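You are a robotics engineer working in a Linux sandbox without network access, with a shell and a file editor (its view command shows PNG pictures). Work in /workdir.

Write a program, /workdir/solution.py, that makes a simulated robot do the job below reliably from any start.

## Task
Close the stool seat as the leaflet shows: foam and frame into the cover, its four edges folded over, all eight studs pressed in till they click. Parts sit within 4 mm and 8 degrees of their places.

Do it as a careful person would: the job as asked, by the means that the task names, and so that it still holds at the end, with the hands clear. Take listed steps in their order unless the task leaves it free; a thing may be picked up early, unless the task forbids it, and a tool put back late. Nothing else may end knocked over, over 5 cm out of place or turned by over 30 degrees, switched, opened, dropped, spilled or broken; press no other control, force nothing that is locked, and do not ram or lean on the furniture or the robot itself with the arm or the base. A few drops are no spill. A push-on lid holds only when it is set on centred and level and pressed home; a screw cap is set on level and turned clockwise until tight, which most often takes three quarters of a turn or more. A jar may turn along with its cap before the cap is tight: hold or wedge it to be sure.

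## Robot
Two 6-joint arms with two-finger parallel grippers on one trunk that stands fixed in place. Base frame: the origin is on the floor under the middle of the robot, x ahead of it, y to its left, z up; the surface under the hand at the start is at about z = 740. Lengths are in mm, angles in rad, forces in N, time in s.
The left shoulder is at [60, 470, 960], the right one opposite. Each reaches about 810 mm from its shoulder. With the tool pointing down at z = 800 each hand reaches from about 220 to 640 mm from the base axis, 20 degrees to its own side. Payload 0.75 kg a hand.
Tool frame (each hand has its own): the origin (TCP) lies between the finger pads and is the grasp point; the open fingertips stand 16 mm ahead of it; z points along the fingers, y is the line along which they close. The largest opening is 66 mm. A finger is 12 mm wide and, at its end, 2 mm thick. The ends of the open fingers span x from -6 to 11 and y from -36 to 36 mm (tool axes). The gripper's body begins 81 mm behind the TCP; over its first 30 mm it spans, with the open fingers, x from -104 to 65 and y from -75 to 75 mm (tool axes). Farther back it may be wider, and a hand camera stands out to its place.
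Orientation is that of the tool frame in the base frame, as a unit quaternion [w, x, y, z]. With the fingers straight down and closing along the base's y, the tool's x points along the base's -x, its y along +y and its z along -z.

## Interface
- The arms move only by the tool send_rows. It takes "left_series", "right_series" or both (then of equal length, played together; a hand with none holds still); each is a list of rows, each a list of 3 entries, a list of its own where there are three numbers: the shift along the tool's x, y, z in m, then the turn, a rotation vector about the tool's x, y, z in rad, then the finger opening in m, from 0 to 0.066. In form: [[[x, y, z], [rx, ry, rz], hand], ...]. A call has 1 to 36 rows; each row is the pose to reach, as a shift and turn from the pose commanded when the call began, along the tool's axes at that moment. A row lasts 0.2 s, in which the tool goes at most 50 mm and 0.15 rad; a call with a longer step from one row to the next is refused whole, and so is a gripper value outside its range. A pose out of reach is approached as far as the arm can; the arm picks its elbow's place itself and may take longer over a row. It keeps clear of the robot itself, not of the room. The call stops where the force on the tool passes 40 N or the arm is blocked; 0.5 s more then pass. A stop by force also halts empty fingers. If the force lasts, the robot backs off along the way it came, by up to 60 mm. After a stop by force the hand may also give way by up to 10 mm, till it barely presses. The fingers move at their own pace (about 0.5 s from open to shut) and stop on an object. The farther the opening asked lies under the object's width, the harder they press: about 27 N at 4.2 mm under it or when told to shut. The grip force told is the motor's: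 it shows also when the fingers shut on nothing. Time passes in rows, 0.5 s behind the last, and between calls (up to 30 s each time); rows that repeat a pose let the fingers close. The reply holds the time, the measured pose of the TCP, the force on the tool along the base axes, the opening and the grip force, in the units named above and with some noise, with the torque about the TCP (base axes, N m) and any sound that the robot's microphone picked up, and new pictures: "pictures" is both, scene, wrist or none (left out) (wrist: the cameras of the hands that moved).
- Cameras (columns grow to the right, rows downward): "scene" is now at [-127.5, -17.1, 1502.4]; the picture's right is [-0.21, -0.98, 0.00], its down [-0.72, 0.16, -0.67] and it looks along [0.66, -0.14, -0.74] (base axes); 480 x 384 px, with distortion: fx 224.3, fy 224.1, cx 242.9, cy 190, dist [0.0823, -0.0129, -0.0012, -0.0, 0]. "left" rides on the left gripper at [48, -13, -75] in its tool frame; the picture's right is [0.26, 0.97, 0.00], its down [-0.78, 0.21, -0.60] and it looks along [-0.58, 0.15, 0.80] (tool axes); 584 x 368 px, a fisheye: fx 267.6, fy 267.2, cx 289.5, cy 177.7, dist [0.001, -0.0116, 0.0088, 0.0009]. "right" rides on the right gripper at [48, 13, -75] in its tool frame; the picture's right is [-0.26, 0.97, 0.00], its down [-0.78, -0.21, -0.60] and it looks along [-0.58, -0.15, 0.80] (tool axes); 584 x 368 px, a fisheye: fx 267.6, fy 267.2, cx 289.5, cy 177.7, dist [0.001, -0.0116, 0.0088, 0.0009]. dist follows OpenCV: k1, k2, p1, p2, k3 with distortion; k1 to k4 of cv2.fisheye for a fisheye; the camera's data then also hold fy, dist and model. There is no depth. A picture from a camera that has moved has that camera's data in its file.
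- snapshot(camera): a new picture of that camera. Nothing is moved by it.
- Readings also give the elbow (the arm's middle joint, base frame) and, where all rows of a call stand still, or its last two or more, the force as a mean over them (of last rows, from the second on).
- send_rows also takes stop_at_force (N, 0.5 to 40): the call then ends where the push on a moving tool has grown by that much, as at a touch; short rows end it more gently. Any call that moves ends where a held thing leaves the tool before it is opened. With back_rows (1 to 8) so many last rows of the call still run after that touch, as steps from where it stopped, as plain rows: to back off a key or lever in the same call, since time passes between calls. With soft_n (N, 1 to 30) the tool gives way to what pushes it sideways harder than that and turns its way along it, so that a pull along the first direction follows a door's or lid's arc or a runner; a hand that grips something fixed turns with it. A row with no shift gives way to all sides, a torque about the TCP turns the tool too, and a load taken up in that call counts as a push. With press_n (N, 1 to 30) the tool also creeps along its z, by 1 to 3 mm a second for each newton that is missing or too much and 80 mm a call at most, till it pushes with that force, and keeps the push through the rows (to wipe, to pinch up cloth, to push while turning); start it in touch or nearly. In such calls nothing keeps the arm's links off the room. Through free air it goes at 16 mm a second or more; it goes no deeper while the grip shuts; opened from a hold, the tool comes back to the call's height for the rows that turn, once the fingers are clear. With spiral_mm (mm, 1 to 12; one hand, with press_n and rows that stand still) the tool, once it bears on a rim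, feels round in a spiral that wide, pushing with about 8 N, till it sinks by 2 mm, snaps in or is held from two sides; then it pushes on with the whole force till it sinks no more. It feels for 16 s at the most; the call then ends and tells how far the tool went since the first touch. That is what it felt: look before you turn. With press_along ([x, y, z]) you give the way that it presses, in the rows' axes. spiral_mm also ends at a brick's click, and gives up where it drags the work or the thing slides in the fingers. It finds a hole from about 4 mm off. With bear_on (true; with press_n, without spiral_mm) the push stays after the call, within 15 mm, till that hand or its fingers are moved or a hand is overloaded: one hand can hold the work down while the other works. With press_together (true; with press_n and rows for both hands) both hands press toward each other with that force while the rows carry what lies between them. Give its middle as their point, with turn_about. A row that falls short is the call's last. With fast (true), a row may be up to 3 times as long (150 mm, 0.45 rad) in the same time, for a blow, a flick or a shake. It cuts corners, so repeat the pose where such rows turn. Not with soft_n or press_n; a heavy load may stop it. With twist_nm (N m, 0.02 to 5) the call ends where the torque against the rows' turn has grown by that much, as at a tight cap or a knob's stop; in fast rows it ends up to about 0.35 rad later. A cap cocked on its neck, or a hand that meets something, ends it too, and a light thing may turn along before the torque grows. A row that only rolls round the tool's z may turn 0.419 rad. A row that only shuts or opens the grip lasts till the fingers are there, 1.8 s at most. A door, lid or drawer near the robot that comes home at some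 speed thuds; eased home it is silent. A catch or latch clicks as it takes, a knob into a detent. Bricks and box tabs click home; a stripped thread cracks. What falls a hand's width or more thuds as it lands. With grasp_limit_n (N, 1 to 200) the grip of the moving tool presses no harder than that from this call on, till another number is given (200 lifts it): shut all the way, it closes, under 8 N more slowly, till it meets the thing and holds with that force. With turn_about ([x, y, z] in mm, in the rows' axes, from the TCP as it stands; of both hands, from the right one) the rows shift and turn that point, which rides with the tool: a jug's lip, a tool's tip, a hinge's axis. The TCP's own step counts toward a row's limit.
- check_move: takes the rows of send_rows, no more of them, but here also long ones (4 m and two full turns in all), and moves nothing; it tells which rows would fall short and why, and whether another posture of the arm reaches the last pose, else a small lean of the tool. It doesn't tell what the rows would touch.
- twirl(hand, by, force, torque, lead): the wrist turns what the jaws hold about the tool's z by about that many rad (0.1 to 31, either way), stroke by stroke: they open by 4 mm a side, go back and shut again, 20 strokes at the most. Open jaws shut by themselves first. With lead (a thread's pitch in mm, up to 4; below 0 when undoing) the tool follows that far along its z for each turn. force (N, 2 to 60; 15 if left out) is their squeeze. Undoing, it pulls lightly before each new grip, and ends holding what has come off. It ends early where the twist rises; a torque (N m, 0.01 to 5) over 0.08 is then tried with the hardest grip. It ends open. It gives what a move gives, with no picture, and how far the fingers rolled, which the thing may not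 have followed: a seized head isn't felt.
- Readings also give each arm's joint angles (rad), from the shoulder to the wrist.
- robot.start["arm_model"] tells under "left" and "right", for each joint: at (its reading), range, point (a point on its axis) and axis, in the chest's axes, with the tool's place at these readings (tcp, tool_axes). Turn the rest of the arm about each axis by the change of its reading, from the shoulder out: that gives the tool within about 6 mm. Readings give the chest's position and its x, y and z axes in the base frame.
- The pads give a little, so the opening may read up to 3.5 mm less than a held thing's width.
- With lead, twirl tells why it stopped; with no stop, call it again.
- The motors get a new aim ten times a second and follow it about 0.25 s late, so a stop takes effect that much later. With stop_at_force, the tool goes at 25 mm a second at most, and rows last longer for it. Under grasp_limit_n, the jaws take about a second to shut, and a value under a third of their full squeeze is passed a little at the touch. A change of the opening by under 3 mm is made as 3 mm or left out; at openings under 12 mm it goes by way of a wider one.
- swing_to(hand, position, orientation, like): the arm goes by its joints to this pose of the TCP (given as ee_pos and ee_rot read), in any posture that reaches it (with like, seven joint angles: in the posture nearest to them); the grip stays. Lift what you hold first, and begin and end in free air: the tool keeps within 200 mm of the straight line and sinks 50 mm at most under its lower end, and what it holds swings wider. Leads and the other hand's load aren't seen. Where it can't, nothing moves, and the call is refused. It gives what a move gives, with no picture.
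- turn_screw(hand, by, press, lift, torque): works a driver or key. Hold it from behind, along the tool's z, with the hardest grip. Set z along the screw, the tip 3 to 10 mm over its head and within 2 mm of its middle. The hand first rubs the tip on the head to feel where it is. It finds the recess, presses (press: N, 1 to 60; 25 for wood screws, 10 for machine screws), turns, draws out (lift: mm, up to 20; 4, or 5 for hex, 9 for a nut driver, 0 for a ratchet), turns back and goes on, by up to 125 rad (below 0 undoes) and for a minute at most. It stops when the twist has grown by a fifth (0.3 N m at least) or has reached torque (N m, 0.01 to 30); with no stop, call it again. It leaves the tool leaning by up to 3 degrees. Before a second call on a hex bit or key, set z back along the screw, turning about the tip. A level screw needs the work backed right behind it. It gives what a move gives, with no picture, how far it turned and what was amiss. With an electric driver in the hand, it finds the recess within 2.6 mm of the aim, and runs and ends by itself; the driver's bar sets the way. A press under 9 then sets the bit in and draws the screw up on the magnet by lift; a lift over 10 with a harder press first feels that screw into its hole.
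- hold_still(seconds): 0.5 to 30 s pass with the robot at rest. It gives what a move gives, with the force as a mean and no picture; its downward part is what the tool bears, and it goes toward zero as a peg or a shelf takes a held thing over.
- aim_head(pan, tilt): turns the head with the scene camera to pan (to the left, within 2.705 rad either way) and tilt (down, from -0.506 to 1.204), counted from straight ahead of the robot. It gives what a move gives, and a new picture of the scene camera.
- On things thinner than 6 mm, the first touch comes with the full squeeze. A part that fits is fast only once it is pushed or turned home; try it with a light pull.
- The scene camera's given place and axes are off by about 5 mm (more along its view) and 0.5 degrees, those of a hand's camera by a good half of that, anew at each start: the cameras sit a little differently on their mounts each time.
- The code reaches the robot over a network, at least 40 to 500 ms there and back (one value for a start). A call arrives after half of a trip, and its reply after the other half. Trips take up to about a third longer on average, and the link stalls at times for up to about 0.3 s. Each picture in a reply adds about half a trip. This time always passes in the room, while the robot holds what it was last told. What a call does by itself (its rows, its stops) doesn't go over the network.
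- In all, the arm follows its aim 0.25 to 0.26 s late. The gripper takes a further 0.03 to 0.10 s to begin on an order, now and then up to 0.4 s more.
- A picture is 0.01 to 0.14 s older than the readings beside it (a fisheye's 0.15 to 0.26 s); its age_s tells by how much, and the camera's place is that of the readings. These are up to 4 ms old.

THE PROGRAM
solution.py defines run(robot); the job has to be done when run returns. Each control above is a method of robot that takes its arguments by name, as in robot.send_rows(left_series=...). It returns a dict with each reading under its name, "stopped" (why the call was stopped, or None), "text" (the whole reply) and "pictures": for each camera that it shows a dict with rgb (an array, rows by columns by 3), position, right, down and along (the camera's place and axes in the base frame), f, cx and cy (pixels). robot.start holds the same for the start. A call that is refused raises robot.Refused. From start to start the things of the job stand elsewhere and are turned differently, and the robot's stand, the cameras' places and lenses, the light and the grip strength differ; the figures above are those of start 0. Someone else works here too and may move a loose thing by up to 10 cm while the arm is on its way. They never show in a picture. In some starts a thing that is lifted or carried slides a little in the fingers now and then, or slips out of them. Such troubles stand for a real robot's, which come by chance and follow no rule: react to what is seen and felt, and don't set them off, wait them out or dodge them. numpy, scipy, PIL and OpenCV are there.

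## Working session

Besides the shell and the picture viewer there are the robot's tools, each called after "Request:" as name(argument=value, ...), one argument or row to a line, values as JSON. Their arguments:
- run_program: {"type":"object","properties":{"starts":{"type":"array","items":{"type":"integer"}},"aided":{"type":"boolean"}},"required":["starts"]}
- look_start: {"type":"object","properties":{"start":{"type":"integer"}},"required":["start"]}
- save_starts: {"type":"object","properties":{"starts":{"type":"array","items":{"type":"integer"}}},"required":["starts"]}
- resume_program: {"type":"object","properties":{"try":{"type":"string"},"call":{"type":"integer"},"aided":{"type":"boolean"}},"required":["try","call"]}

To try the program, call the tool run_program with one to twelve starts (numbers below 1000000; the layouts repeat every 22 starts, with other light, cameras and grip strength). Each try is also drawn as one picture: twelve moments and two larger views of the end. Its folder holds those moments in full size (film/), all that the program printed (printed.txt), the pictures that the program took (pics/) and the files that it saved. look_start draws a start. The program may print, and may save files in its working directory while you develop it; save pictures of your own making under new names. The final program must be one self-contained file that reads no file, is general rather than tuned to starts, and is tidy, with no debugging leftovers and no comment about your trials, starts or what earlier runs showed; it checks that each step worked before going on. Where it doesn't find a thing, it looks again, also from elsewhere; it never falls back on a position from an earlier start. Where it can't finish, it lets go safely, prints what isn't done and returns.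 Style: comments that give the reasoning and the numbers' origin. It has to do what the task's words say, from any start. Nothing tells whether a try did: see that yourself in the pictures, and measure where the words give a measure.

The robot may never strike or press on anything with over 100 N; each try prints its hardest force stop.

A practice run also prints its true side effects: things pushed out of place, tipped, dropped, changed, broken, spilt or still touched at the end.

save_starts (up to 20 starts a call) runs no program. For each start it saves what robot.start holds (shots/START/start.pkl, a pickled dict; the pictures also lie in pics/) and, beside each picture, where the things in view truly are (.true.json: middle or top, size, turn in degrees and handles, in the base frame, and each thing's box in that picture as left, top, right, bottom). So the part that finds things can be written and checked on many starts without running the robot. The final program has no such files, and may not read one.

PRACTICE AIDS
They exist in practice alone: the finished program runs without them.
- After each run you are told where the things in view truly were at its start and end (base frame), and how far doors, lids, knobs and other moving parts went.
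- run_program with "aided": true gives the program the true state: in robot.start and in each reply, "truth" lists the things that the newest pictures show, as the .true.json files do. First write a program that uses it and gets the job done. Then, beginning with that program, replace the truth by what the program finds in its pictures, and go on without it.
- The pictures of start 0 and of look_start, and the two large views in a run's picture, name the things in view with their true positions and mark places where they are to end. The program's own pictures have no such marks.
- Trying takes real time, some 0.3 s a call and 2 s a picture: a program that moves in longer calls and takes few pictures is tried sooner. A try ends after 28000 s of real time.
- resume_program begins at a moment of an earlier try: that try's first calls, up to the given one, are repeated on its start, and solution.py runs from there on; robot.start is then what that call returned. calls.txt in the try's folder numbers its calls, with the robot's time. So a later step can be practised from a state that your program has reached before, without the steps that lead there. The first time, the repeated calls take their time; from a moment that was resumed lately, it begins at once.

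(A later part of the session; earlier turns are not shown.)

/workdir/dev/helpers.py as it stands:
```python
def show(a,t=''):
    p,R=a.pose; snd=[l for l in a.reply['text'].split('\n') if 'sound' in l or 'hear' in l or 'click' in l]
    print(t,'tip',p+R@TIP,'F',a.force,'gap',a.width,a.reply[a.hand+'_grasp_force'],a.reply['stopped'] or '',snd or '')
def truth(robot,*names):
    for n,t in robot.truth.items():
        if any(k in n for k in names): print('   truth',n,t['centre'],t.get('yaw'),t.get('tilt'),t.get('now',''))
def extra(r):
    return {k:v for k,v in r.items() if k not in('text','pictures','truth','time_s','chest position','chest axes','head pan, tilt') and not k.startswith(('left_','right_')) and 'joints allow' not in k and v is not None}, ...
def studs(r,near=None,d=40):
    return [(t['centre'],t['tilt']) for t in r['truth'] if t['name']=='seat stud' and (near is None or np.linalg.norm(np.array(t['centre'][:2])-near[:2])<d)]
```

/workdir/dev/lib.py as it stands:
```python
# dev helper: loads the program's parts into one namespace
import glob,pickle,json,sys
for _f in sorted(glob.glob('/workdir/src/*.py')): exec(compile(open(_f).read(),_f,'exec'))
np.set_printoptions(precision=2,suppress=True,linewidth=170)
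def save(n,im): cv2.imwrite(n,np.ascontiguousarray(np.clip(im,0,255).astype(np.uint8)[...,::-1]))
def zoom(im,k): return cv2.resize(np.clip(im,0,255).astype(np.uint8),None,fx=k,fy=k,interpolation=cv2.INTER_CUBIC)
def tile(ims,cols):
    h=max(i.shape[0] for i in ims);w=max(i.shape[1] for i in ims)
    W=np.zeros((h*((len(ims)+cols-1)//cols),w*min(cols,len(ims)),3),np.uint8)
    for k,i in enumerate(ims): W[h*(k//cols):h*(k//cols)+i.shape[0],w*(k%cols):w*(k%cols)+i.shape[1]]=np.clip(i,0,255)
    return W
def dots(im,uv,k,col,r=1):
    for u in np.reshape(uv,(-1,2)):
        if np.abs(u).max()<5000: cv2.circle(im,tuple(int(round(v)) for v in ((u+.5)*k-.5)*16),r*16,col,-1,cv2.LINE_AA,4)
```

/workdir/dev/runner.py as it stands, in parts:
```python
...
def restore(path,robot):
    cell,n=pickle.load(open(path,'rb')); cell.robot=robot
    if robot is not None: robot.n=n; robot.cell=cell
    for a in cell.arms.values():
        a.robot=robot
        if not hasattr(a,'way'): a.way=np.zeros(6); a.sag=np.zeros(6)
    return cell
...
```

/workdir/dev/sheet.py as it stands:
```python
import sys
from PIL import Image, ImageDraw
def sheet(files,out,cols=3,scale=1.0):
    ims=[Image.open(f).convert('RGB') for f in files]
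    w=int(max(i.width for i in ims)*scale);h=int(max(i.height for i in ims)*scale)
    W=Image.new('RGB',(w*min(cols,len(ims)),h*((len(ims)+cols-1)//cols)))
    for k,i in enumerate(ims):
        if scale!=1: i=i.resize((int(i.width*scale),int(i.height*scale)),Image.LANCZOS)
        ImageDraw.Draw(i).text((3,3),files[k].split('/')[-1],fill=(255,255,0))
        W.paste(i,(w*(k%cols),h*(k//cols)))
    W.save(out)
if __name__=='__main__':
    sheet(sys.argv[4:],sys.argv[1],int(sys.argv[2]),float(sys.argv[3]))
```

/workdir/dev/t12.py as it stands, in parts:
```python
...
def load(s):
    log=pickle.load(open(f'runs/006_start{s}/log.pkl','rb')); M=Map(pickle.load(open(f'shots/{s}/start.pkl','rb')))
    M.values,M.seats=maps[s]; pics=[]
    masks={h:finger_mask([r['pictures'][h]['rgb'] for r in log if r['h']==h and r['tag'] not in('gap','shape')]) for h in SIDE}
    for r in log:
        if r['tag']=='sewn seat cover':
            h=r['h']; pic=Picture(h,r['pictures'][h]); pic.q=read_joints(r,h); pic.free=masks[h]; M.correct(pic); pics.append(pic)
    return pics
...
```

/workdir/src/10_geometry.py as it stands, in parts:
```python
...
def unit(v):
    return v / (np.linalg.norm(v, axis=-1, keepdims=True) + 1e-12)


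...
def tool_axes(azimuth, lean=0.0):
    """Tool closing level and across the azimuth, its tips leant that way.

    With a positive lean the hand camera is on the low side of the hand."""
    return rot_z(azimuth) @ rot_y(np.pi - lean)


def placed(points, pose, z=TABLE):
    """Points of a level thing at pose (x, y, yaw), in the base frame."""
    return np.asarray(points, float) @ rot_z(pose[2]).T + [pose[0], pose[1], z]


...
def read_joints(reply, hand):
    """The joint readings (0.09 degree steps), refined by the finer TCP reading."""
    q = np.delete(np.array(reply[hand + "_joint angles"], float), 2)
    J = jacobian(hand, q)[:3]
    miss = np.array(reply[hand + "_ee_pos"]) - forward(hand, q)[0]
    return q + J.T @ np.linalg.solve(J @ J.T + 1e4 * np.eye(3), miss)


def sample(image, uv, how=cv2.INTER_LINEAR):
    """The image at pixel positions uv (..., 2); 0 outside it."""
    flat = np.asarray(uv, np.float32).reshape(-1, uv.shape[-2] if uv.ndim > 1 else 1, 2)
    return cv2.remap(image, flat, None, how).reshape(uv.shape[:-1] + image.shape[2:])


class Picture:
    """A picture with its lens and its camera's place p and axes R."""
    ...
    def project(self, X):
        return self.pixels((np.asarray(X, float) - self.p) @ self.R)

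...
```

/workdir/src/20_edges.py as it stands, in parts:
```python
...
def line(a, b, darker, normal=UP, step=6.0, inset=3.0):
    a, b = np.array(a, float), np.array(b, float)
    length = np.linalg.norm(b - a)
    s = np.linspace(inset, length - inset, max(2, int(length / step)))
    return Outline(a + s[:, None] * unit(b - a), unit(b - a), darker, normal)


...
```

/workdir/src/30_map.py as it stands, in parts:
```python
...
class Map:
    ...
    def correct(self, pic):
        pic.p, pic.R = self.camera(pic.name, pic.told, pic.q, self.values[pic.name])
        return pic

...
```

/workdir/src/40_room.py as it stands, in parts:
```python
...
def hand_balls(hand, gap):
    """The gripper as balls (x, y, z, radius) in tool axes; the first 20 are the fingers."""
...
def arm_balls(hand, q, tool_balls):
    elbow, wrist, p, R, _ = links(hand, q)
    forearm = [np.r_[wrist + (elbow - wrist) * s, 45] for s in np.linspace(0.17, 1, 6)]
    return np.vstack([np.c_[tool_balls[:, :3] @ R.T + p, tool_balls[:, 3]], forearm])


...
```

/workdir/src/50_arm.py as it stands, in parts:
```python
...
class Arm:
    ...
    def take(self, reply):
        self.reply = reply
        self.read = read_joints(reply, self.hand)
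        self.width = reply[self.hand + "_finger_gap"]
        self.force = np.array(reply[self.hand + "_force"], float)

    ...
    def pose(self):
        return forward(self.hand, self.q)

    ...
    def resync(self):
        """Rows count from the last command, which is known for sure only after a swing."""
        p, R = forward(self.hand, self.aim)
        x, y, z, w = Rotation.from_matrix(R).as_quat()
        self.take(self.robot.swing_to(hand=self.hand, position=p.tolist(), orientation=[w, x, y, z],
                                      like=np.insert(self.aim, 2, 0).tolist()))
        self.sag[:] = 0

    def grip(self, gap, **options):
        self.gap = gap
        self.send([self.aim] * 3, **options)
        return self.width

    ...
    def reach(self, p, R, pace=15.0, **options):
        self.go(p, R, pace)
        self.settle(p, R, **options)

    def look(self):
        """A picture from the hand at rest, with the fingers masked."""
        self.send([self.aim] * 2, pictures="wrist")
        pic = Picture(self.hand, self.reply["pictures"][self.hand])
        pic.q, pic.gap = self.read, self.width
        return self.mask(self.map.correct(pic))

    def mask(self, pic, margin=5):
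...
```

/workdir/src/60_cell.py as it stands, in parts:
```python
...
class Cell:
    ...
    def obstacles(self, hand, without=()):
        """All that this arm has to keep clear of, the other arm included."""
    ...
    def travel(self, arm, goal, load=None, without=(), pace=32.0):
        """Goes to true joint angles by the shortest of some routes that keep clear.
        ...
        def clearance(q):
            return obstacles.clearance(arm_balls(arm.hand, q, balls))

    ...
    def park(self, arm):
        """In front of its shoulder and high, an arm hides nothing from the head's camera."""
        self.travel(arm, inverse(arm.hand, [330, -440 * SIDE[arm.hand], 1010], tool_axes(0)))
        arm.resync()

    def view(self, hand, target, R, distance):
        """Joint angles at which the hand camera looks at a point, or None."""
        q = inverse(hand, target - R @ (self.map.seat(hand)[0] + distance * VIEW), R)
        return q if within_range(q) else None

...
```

```bash
cd /workdir; python3 - <<'EOF'
import pickle,glob
for f in sorted(glob.glob('runs/01*/log.pkl')):
    try: L=pickle.load(open(f,'rb'))
    except Exception as e: print(f,e); continue
    for e in L:
        r=e['reply']
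        ls=[l for l in r.get('text','').split('\n') if not l.startswith(('left_','right_','chest','head pan','time_s')) and 'joints allow' not in l and l]
        if ls and e['call']!='snapshot': print(f,e['n'],e['call'],[l[:150] for l in ls][:3])
EOF
python3 - <<'EOF'
import sys; sys.path.insert(0,'/workdir/dev')
from lib import *
ims=[]
for n in (205,209,212,214,216,219,221,226):
    im=cv2.imread(f'/workdir/runs/018_start3/pics/{n}_right.png')[...,::-1].astype(float)
    ims.append(zoom(255*(im[45:175,225:345]/255)**0.6,4))
save('/workdir/view/a.png',tile(ims,4))
EOF
```

```text
runs/010_start0/log.pkl 52 send_rows ['stops so far: 1, the hardest at 47 N', 'stopped in row 1 (right hand): the force on the tool passed its limit at 47 N (the readings are from after the stop); the commanded pose is now the me']
runs/010_start0/log.pkl 53 send_rows ['stops so far: 1, the hardest at 47 N']
runs/010_start0/log.pkl 54 send_rows ['stops so far: 2, the hardest at 47 N', 'stopped in row 3 (right hand): the force on the tool passed its limit at 40 N (the readings are from after the stop); the commanded pose is now the me']
runs/010_start0/log.pkl 55 send_rows ['stops so far: 2, the hardest at 47 N']
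runs/010_start0/log.pkl 56 send_rows ['stops so far: 2, the hardest at 47 N']
runs/010_start0/log.pkl 57 send_rows ['stops so far: 2, the hardest at 47 N']
runs/016_start3/log.pkl 141 send_rows ['heard: thud']
runs/016_start3/log.pkl 149 send_rows ['heard: thud']
runs/016_start3/log.pkl 168 send_rows ['heard: thud']
runs/017_start3/log.pkl 125 send_rows ['heard: thud']
runs/017_start3/log.pkl 133 send_rows ['heard: thud']
runs/017_start3/log.pkl 141 send_rows ['heard: thud']
runs/017_start3/log.pkl 152 send_rows ['heard: thud']
runs/018_start3/log.pkl 183 send_rows ['the right tool went since the first touch: [-2.6, -1.9, -0.1]']
```

View /workdir/view/a.png

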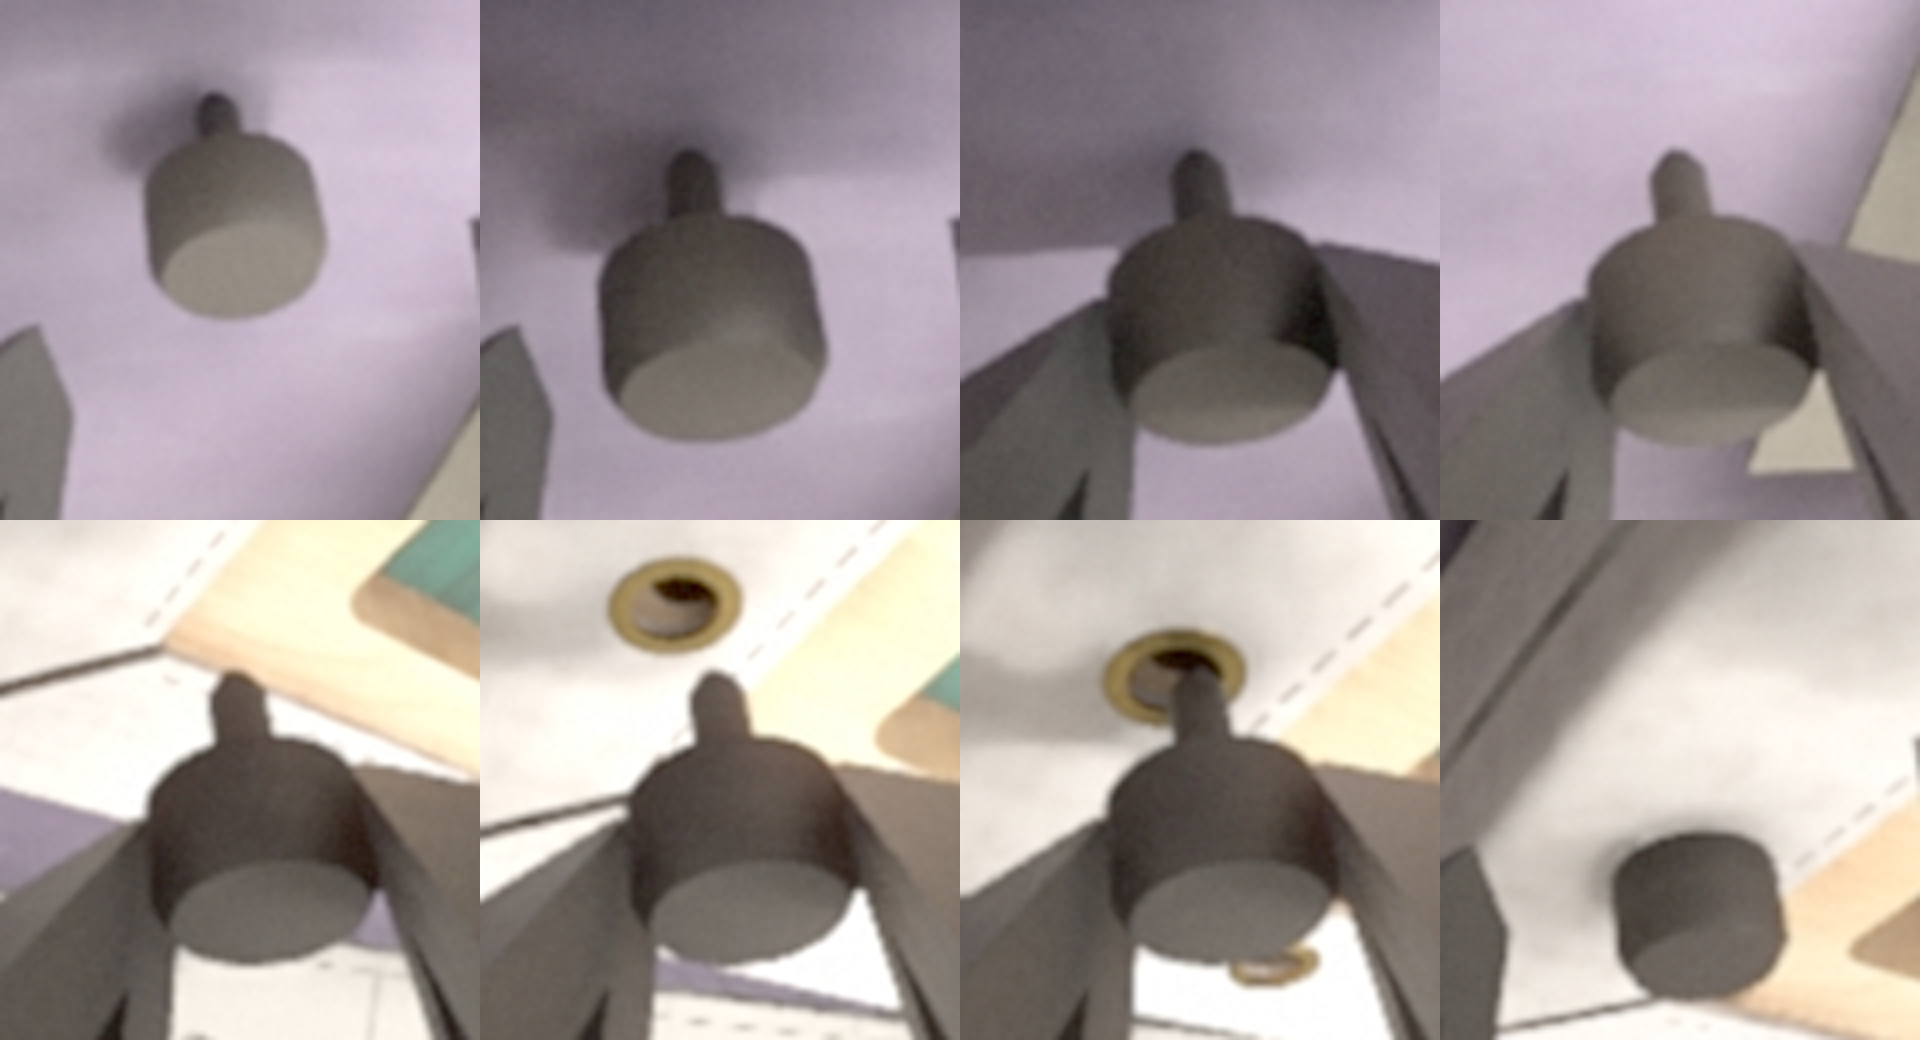

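```bash
cd /workdir; cat > dev/exp.py <<'EOF'
def experiment(robot):
    c=restore('/workdir/runs/018_start3/ck_over.pkl',robot)
    a=c.arms['right']; a.take(robot.start); a.aim=a.read.copy(); a.gap=40; a.resync()
    h=np.array([429.5,-182.5,821]); az=np.arctan2(h[1]+470,h[0]-60); R=tool_axes(az,0)
    a.go(a.pose[0]+40*UP); a.go(h+20*UP-R@TIP,R); 
    def pull():
        a.grip(34); a.reach(h+6*UP-R@TIP,R,5); a.go(h-8*UP-R@TIP,R,5); a.grip(0); show(a,'gripped')
        for z in (-6,-4,-2,0):
            a.go(h+z*UP-R@TIP,R,3,free=False); show(a,z); r=robot.snapshot(camera='scene'); print(extra(a.reply),studs(r,h)); truth(robot,'frame')
        for z in (-4,-8,-10,-12,-14):
            a.go(h+z*UP-R@TIP,R,3,free=False); show(a,z); r=robot.snapshot(camera='scene'); print(extra(a.reply),studs(r,h))
        a.grip(34); a.go(h+10*UP-R@TIP,R,5,free=False)
    pull()
    a.grip(0); a.reach(h+3*UP-R@TIP,R,5)
    for k in range(2):
        r=robot.send_rows(right_series=[[[0,0,0],[0,0,0],0.0]]*15,press_n=30); a.take(r); show(a,'press'); print(extra(r),studs(robot.snapshot(camera='scene'),h))
    a.aim=a.read.copy(); a.resync(); show(a,'resync')
    a.go(h+30*UP-R@TIP,R,10,free=False); print(studs(robot.snapshot(camera='scene'),h))
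EOF
```

```text
(no output)
```

Request:
resume_program(
  try="018_start3",
  call=186,
  aided=true,
)

```text
start 3: the program ran to its end; ended at 409 s after 38 calls; force stops 1, the hardest at 45 N; side effects: none; picture: runs/020_start3/film.png
truly, at the start (base frame, mm): sewn seat cover middle [394.0, -57.0, 764.0], turned -101.0 degrees; cored foam cushion middle [360.0, 262.0, 760.0], turned -4.0 degrees; webbed stool frame middle [344.0, -415.0, 750.0], turned -2.0 degrees; seat stud middle [689.0, 220.0, 754.0], turned -39.0 degrees; seat stud middle [613.0, 215.0, 754.0], turned -160.0 degrees; seat stud middle [614.0, 292.0, 754.0], turned -133.0 degrees; seat stud middle [554.0, 158.0, 754.0], turned -42.0 degrees; seat stud middle [692.0, -342.0, 754.0], turned 0.0 degrees; seat stud middle [621.0, -356.0, 754.0], turned -108.0 degrees; seat stud middle [606.0, -290.0, 754.0], turned -31.0 degrees; right cover edge middle [365.0, -215.0, 790.0], turned to 132.0 degrees (shut 0.0, open 140.0); notched rail middle [418.0, 785.0, 764.0], turned -90.0 degrees; front cover edge middle [251.0, -30.0, 790.0], turned to 132.0 degrees (shut 0.0, open 140.0); back cover edge middle [537.0, -84.0, 790.0], turned to 132.0 degrees (shut 0.0, open 140.0); long cleat middle [353.0, 872.0, 746.0], turned -90.0 degrees; stud block middle [546.0, -360.0, 752.0], turned -90.0 degrees
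truly, at the end (base frame, mm): sewn seat cover middle [396.0, -57.0, 764.0], turned -101.0 degrees; cored foam cushion middle [397.0, -55.0, 764.0], turned 78.0 degrees; webbed stool frame middle [397.0, -56.0, 794.0], turned -101.0 degrees; seat stud middle [689.0, 220.0, 754.0], turned -39.0 degrees; seat stud middle [613.0, 215.0, 754.0], turned -160.0 degrees; seat stud middle [614.0, 292.0, 754.0], turned -133.0 degrees; seat stud middle [554.0, 158.0, 754.0], turned -42.0 degrees; seat stud middle [621.0, -356.0, 754.0], turned -108.0 degrees; seat stud middle [430.0, -182.0, 807.0], turned -15.0 degrees; right cover edge middle [371.0, -182.0, 803.0], turned to -0.0 degrees (shut 0.0, open 140.0); back cover edge middle [507.0, -79.0, 803.0], turned to -0.0 degrees (shut 0.0, open 140.0); front cover edge middle [286.0, -34.0, 803.0], turned to -0.0 degrees (shut 0.0, open 140.0); stud block middle [546.0, -360.0, 752.0], turned -90.0 degrees; left cover edge middle [422.0, 69.0, 803.0], turned to -0.0 degrees (shut 0.0, open 140.0); leaflet middle [729.0, -29.0, 873.0], turned -94.0 degrees; stud block middle [546.0, 300.0, 752.0], turned -90.0 degrees
truly, parts that move: right cover edge turns from 0 (shut) to 140 (open) degrees: 132 at the start, -0 to 132 on the way, -0 at the end; front cover edge turns from 0 (shut) to 140 (open) degrees: 132 at the start, -0 to 132 on the way, -0 at the end; back cover edge turns from 0 (shut) to 140 (open) degrees: 132 at the start, -0 to 132 on the way, -0 at the end; left cover edge turns from 0 (shut) to 140 (open) degrees: -0 at the start, -0 to -0 on the way, -0 at the end
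gripped tip [ 430.06 -184.33  812.62] F [-3.6 -3.8  1.8] gap 18.5 25.2  
-6 tip [ 430.12 -184.43  813.64] F [ 2.8  0.5 -6. ] gap 18.5 25.3  
({}, []) [([427.0, -183.0, 808.0], 1)]
   truth webbed stool frame [394.0, -57.0, 794.0] -102.0 0 
-4 tip [ 429.95 -184.19  815.58] F [ 0.1 -0.4 -6.7] gap 18.5 25.1  
({}, []) [([427.0, -183.0, 810.0], 1)]
   truth webbed stool frame [394.0, -57.0, 794.0] -102.0 0 
-2 tip [ 429.85 -183.7   816.76] F [ 1.2 -1.  -8. ] gap 18.5 24.7  
({}, []) [([427.0, -183.0, 811.0], 1)]
   truth webbed stool frame [394.0, -57.0, 794.0] -102.0 0 
0 tip [ 429.01 -184.2   818.27] F [ 6.   0.8 -5.1] gap 18.5 25.4  
({}, []) [([426.0, -183.0, 812.0], 1)]
   truth webbed stool frame [394.0, -57.0, 794.0] -102.0 0 
-4 tip [ 429.24 -183.41  818.43] F [ 5.2  2.7 -1.8] gap 18.5 25.1  
({}, []) [([427.0, -182.0, 813.0], 1)]
-8 tip [ 429.52 -183.09  812.25] F [ 0.8 -1.8  5. ] gap 18.5 24.9  
({}, []) [([427.0, -182.0, 806.0], 1)]
-10 tip [ 429.65 -183.07  811.95] F [ 7.   2.2 -1.7] gap 18.5 25.4  
({}, []) [([427.0, -182.0, 806.0], 1)]
-12 tip [ 429.83 -182.86  811.76] F [-0.5 -2.6 10.6] gap 18.5 25.4  
({}, []) [([427.0, -182.0, 806.0], 1)]
-14 tip [ 430.16 -182.81  811.55] F [ 0.7 -1.2 16.1] gap 18.5 24.9  
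({}, []) [([428.0, -182.0, 806.0], 1)]
press tip [ 431.55 -180.22  819.99] F [0.  0.9 0.9] gap 0.2 0.1 stopped in row 8 (right hand): the force on the tool passed its limit at 45 N (the readings are from after the stop); the commanded pose is now the measured one 
({'stopped': 'stopped in row 8 (right hand): the force on the tool passed its limit at 45 N (the readings are from after the stop); the commanded pose is now the measured one', 'stops so far': '1, the hardest at 45 N', 'stopped in row 8 (right hand)': 'the force on the tool passed its limit at 45 N (the readings are from after the stop); the commanded pose is now the measured one'}, ['stops so far: 1, the hardest at 45 N', 'stopped in row 8 (right hand): the force on the tool passed its limit at 45 N (the readings are from after the stop); the commanded pose is now the measured one']) [([428.0, -182.0, 806.0], 0)]
press tip [ 435.16 -177.78  819.61] F [-10.6  -9.1  32. ] gap 0.0 0.0  
({'stops so far': '1, the hardest at 45 N'}, ['stops so far: 1, the hardest at 45 N']) [([431.0, -181.0, 806.0], 1)]
resync tip [ 435.13 -178.02  819.85] F [-1.6 -2.3 11.3] gap 0.0 0.0  
[([430.0, -182.0, 807.0], 0)]
calls 220 real 35 s
```

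```bash
cd /workdir; cat > dev/t20.py <<'EOF'
import sys; sys.path.insert(0,'/workdir/dev')
from runner import *
c=restore('/workdir/runs/018_start3/ck_over.pkl',None)
L=pickle.load(open('/workdir/runs/018_start3/log.pkl','rb'))
def pics(L,c):
    out=[]
    for e in L:
        for h,d in (e['reply'].get('pictures') or {}).items():
            p=Picture(h,d)
            if h!='scene': p.q=read_joints(e['reply'],h); p.gap=e['reply'][h+'_finger_gap']
            c.map.correct(p); p.n=e['n']; p.truth=e['reply'].get('truth')
            if h!='scene': c.arms[h].mask(p)
            out.append(p)
    return out
P=pics(L,c)
ims=[]
for k,s in ((2,[607,-289]),(1,[607,-289]),(11,[429.5,-182.5]),(10,[429.5,-182.5])):
    p=P[k]; s=np.array(s,float); z0=740 if k<5 else 793
    v=unit((np.r_[s,0]-p.p)*[1,1,0]); t=np.cross(UP,v)
    # side view through the axis: a vertical plane facing the camera
    u,w=np.meshgrid(np.arange(-20,20,.08),np.arange(42,-12,-.08))
    X=np.r_[s,z0]+u[...,None]*t+w[...,None]*UP
    im=255*(sample(p.rgb,p.project(X))/255)**.6
    im=np.ascontiguousarray(im.astype(np.uint8))
    for z in range(-10,42,2): cv2.line(im,(0,int((42-z)/.08)),(40 if z%10 else 500,int((42-z)/.08)),(255,0,0),1)
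    for y in range(-20,20,2): cv2.line(im,(int((y+20)/.08),0),(int((y+20)/.08),20 if y%10 else 700),(0,0,255),1)
    d=np.r_[s,z0+14]-p.p; print(p.n,np.linalg.norm(d),np.arcsin(-unit(d)[2])/DEG)
    ims.append(im)
save('/workdir/view/a.png',tile(ims,4))
EOF
python3 dev/t20.py; ls runs/*/pics/*.png | wc -l; ls runs/002_start1/pics | head -40
```

```text
171 97.67631799189175 37.836471508754165
167 123.29390681378528 42.41812240305433
186 128.48816240296054 34.71480634964451
185 97.38384953561358 35.68741312399191
389
000_left.json
000_left.png
000_right.json
000_right.png
000_scene.json
000_scene.png
```

View /workdir/view/a.png

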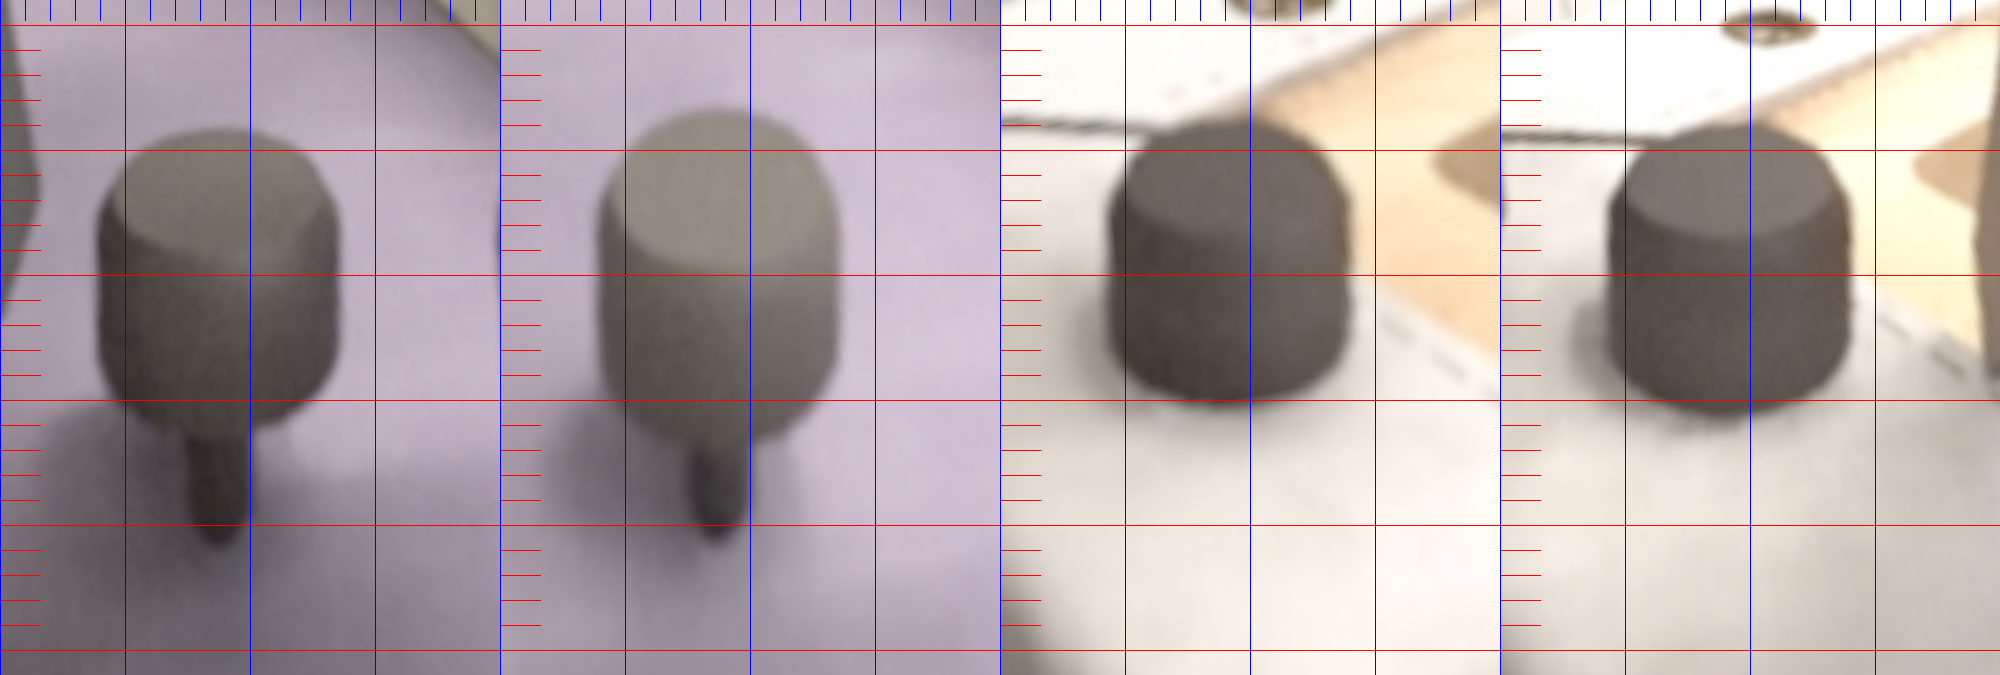

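View /workdir/runs/020_start3/film.png

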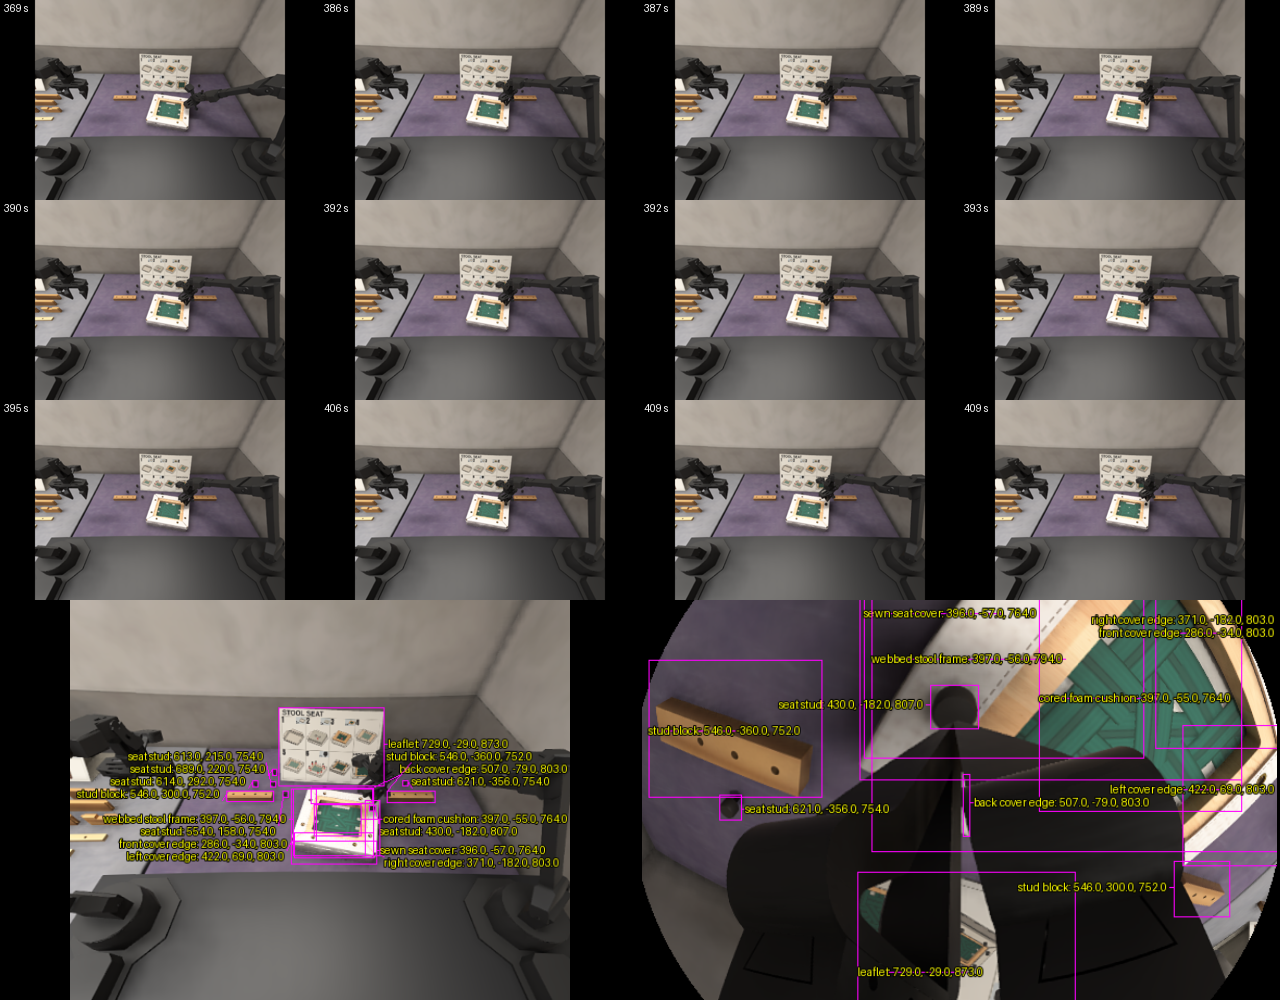

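```bash
cd /workdir; cat > dev/pl.py <<'EOF'
import sys; sys.path.insert(0,'/workdir/dev')
from runner import *
def pics(L,c):
    if isinstance(L,str): L=pickle.load(open(f'/workdir/runs/{L}/log.pkl','rb'))
    out=[]
    for e in L:
        for h,d in (e['reply'].get('pictures') or {}).items():
            p=Picture(h,d)
            if h!='scene':
                if h+'_finger_gap' not in e['reply']: continue
                p.q=read_joints(e['reply'],h); p.gap=e['reply'][h+'_finger_gap']
            p.n=e['n']; p.truth=e['reply'].get('truth'); p.tag=e.get('tag')
            if c is not None:
                c.map.correct(p)
                if h!='scene': c.arms[h].mask(p)
            out.append(p)
    return out
EOF
cat > dev/t21.py <<'EOF'
from pl import *
# rectify the leaflet from the best hand pictures
res=[]
for run,ck in (('009_start3','009_start3/ck_survey'),('009_start0','009_start0/ck_survey'),('018_start3','018_start3/ck_over'),('017_start3','018_start3/ck_over'),('015_start3','018_start3/ck_over'),('011_start3','018_start3/ck_over')):
    c=restore(f'/workdir/runs/{ck}.pkl',None)
    u,w=np.meshgrid(np.arange(210,-210,-.3),np.arange(297,0,-.3))
    X=placed(np.stack([2+w*.5,u,4+w*.866],-1),c.pose('leaflet'))
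    for p in pics(run,c):
        if p.name=='scene': continue
        uv=p.project(X); fr=sample(p.free,uv,cv2.INTER_NEAREST)>0
        J=np.abs(np.gradient(uv[...,0],axis=1)*np.gradient(uv[...,1],axis=0)-np.gradient(uv[...,0],axis=0)*np.gradient(uv[...,1],axis=1))
        res.append(((J*fr).sum(),run,p.n,sample(p.rgb,uv,cv2.INTER_CUBIC)*fr[...,None]))
res.sort(key=lambda r:-r[0]); print([r[:3] for r in res[:8]])
save('/workdir/view/a.png',tile([cv2.resize(r[3],None,fx=.65,fy=.65,interpolation=cv2.INTER_AREA) for r in res[:4]],2))
EOF
cd dev; python3 t21.py; ls ../runs/00[3-8]*/pics | head -80
```

```text
[(np.float64(28838.643297626062), '009_start3', 8), (np.float64(28345.90567413788), '011_start3', 83), (np.float64(25006.326266109376), '018_start3', 185), (np.float64(23750.14804706866), '018_start3', 186), (np.float64(22529.716402480015), '009_start3', 27), (np.float64(19962.104154796798), '009_start3', 16), (np.float64(18680.71736470457), '009_start0', 8), (np.float64(18520.24876614467), '009_start3', 31)]
../runs/003_start3/pics:
000_left.json
000_left.png
000_right.json
000_right.png
000_scene.json
000_scene.png
002_right.json
002_right.png
002_scene.json
002_scene.png
004_right.json
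004_right.png
004_scene.json
004_scene.png
006_right.json
006_right.png
006_scene.json
006_scene.png
008_right.json
008_right.png
008_scene.json
008_scene.png
010_right.json
010_right.png
010_scene.json
010_scene.png
012_right.json
012_right.png
012_scene.json
012_scene.png
014_right.json
014_right.png
014_scene.json
014_scene.png
016_right.json
016_right.png
016_scene.json
016_scene.png
018_right.json
018_right.png
018_scene.json
018_scene.png
020_left.json
020_left.png
020_scene.json
020_scene.png
022_left.json
022_left.png
022_scene.json
022_scene.png
024_left.json
024_left.png
024_scene.json
024_scene.png

../runs/004_start3/pics:
000_left.json
000_left.png
000_right.json
000_right.png
000_scene.json
000_scene.png
004_left.json
004_left.png

../runs/005_start3/pics:
000_left.json
000_left.png
000_right.json
000_right.png
000_scene.json
000_scene.png
004_left.json
004_left.png
008_right.json
008_right.png
011_right.json
011_right.png
015_right.json
```

```bash
cd /workdir; python3 dev/sheet.py view/b.png 4 0.7 runs/005_start3/pics/*t.png runs/004_start3/pics/004_left.png; ls runs/005_start3/pics/*.png
```

```text
runs/005_start3/pics/000_left.png
runs/005_start3/pics/000_right.png
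runs/005_start3/pics/000_scene.png
runs/005_start3/pics/004_left.png
runs/005_start3/pics/008_right.png
runs/005_start3/pics/011_right.png
runs/005_start3/pics/015_right.png
runs/005_start3/pics/018_right.png
runs/005_start3/pics/022_right.png
runs/005_start3/pics/025_right.png
runs/005_start3/pics/029_right.png
runs/005_start3/pics/032_right.png
runs/005_start3/pics/036_right.png
runs/005_start3/pics/039_right.png
runs/005_start3/pics/043_right.png
runs/005_start3/pics/046_right.png
runs/005_start3/pics/050_right.png
runs/005_start3/pics/053_right.png
runs/005_start3/pics/057_right.png
runs/005_start3/pics/060_right.png
runs/005_start3/pics/064_right.png
runs/005_start3/pics/067_right.png
runs/005_start3/pics/071_right.png
runs/005_start3/pics/074_right.png
runs/005_start3/pics/078_right.png
runs/005_start3/pics/081_right.png
runs/005_start3/pics/085_right.png
runs/005_start3/pics/089_right.png
runs/005_start3/pics/092_right.png
runs/005_start3/pics/096_right.png
runs/005_start3/pics/099_right.png
runs/005_start3/pics/103_right.png
runs/005_start3/pics/106_right.png
runs/005_start3/pics/110_right.png
runs/005_start3/pics/113_right.png
runs/005_start3/pics/117_left.png
runs/005_start3/pics/120_left.png
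runs/005_start3/pics/124_left.png
runs/005_start3/pics/127_left.png
runs/005_start3/pics/131_left.png
runs/005_start3/pics/134_left.png
runs/005_start3/pics/137_left.png
runs/005_start3/pics/141_left.png
runs/005_start3/pics/144_left.png
runs/005_start3/pics/148_left.png
runs/005_start3/pics/151_left.png
runs/005_start3/pics/155_left.png
runs/005_start3/pics/158_left.png
runs/005_start3/pics/161_left.png
runs/005_start3/pics/165_left.png
runs/005_start3/pics/168_left.png
runs/005_start3/pics/171_left.png
runs/005_start3/pics/175_left.png
runs/005_start3/pics/178_left.png
runs/005_start3/pics/181_left.png
runs/005_start3/pics/185_left.png
runs/005_start3/pics/186_scene.png
runs/005_start3/pics/190_scene.png
runs/005_start3/pics/193_scene.png
runs/005_start3/pics/196_scene.png
runs/005_start3/pics/199_scene.png
```

```bash
cd /workdir; cat > dev/exp.py <<'EOF'
def experiment(robot):
    c=restore('/workdir/runs/017_start3/ck_flaps.pkl',robot)
    for a in c.arms.values(): a.resync()
    ims=[]
    for hand,us in (('left',(157,52)),('right',(-52,-157))):
        a=c.arms[hand]
        for u0 in us:
            for w0 in (205,75):
                T=placed([2+w0*.5,u0,4+w0*.866],c.pose('leaflet'))
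                obs=c.obstacles(hand); best=None
                for az in (0,15,30,45):
                    for lean in (15,25,35,45):
                        for d in (135,150,170,200):
                            q=c.view(hand,T,tool_axes(az*DEG*SIDE[hand],lean*DEG),d)
                            if q is not None and obs.clearance(arm_balls(hand,q,hand_balls(hand,66)))>14:
                                cost=d+az+abs(lean-35)
                                if best is None or cost<best[0]: best=cost,q
                if best is None: print('none',u0,w0); continue
                c.travel(a,best[1]); p=a.look()
                u,w=np.meshgrid(np.arange(u0+62,u0-62,-.25),np.arange(w0+80,w0-75,-.25))
                X=placed(np.stack([2+w*.5,u,4+w*.866],-1),c.pose('leaflet')); ims.append(sample(p.rgb,p.project(X),cv2.INTER_CUBIC))
        c.park(a)
    save('leaf.png',tile(ims[::2]+ims[1::2],4))
EOF
```

```text
(no output)
```

Request:
resume_program(
  try="017_start3",
  call=160,
  aided=true,
)

```text
start 3: the program ran to its end; ended at 356 s after 20 calls; force stops 0; side effects: none; picture: runs/021_start3/film.png
truly, at the start (base frame, mm): sewn seat cover middle [394.0, -57.0, 764.0], turned -101.0 degrees; cored foam cushion middle [360.0, 262.0, 760.0], turned -4.0 degrees; webbed stool frame middle [344.0, -415.0, 750.0], turned -2.0 degrees; seat stud middle [689.0, 220.0, 754.0], turned -39.0 degrees; seat stud middle [613.0, 215.0, 754.0], turned -160.0 degrees; seat stud middle [614.0, 292.0, 754.0], turned -133.0 degrees; seat stud middle [554.0, 158.0, 754.0], turned -42.0 degrees; seat stud middle [692.0, -342.0, 754.0], turned 0.0 degrees; seat stud middle [621.0, -356.0, 754.0], turned -108.0 degrees; seat stud middle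 [606.0, -290.0, 754.0], turned -31.0 degrees; right cover edge middle [365.0, -215.0, 790.0], turned to 132.0 degrees (shut 0.0, open 140.0); notched rail middle [418.0, 785.0, 764.0], turned -90.0 degrees; front cover edge middle [251.0, -30.0, 790.0], turned to 132.0 degrees (shut 0.0, open 140.0); back cover edge middle [537.0, -84.0, 790.0], turned to 132.0 degrees (shut 0.0, open 140.0); long cleat middle [353.0, 872.0, 746.0], turned -90.0 degrees; stud block middle [546.0, -360.0, 752.0], turned -90.0 degrees
truly, at the end (base frame, mm): sewn seat cover middle [395.0, -57.0, 764.0], turned -101.0 degrees; cored foam cushion middle [396.0, -55.0, 764.0], turned 79.0 degrees; webbed stool frame middle [395.0, -56.0, 794.0], turned -101.0 degrees; seat stud middle [689.0, 220.0, 754.0], turned -39.0 degrees; seat stud middle [613.0, 215.0, 754.0], turned -160.0 degrees; seat stud middle [614.0, 292.0, 754.0], turned -133.0 degrees; seat stud middle [554.0, 158.0, 754.0], turned -42.0 degrees; seat stud middle [580.0, -8.0, 754.0], turned -102.0 degrees; seat stud middle [692.0, -342.0, 754.0], turned 0.0 degrees; seat stud middle [621.0, -356.0, 754.0], turned -108.0 degrees; seat stud middle [606.0, -290.0, 754.0], turned -31.0 degrees; right cover edge middle [371.0, -183.0, 803.0], turned to -0.0 degrees (shut 0.0, open 140.0); stud block middle [546.0, -360.0, 752.0], turned -90.0 degrees; stud block middle [546.0, 300.0, 752.0], turned -90.0 degrees; notched rail middle [418.0, 785.0, 764.0], turned -90.0 degrees; left cover edge middle [419.0, 68.0, 803.0], turned to -0.0 degrees (shut 0.0, open 140.0)
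truly, parts that move: right cover edge turns from 0 (shut) to 140 (open) degrees: 132 at the start, -0 to 132 on the way, -0 at the end; front cover edge turns from 0 (shut) to 140 (open) degrees: 132 at the start, 132 to 132 on the way, 132 at the end; back cover edge turns from 0 (shut) to 140 (open) degrees: 132 at the start, -0 to 132 on the way, -0 at the end; left cover edge turns from 0 (shut) to 140 (open) degrees: -0 at the start, -0 to -0 on the way, -0 at the end
none 52 205
calls 180 real 22 s
```

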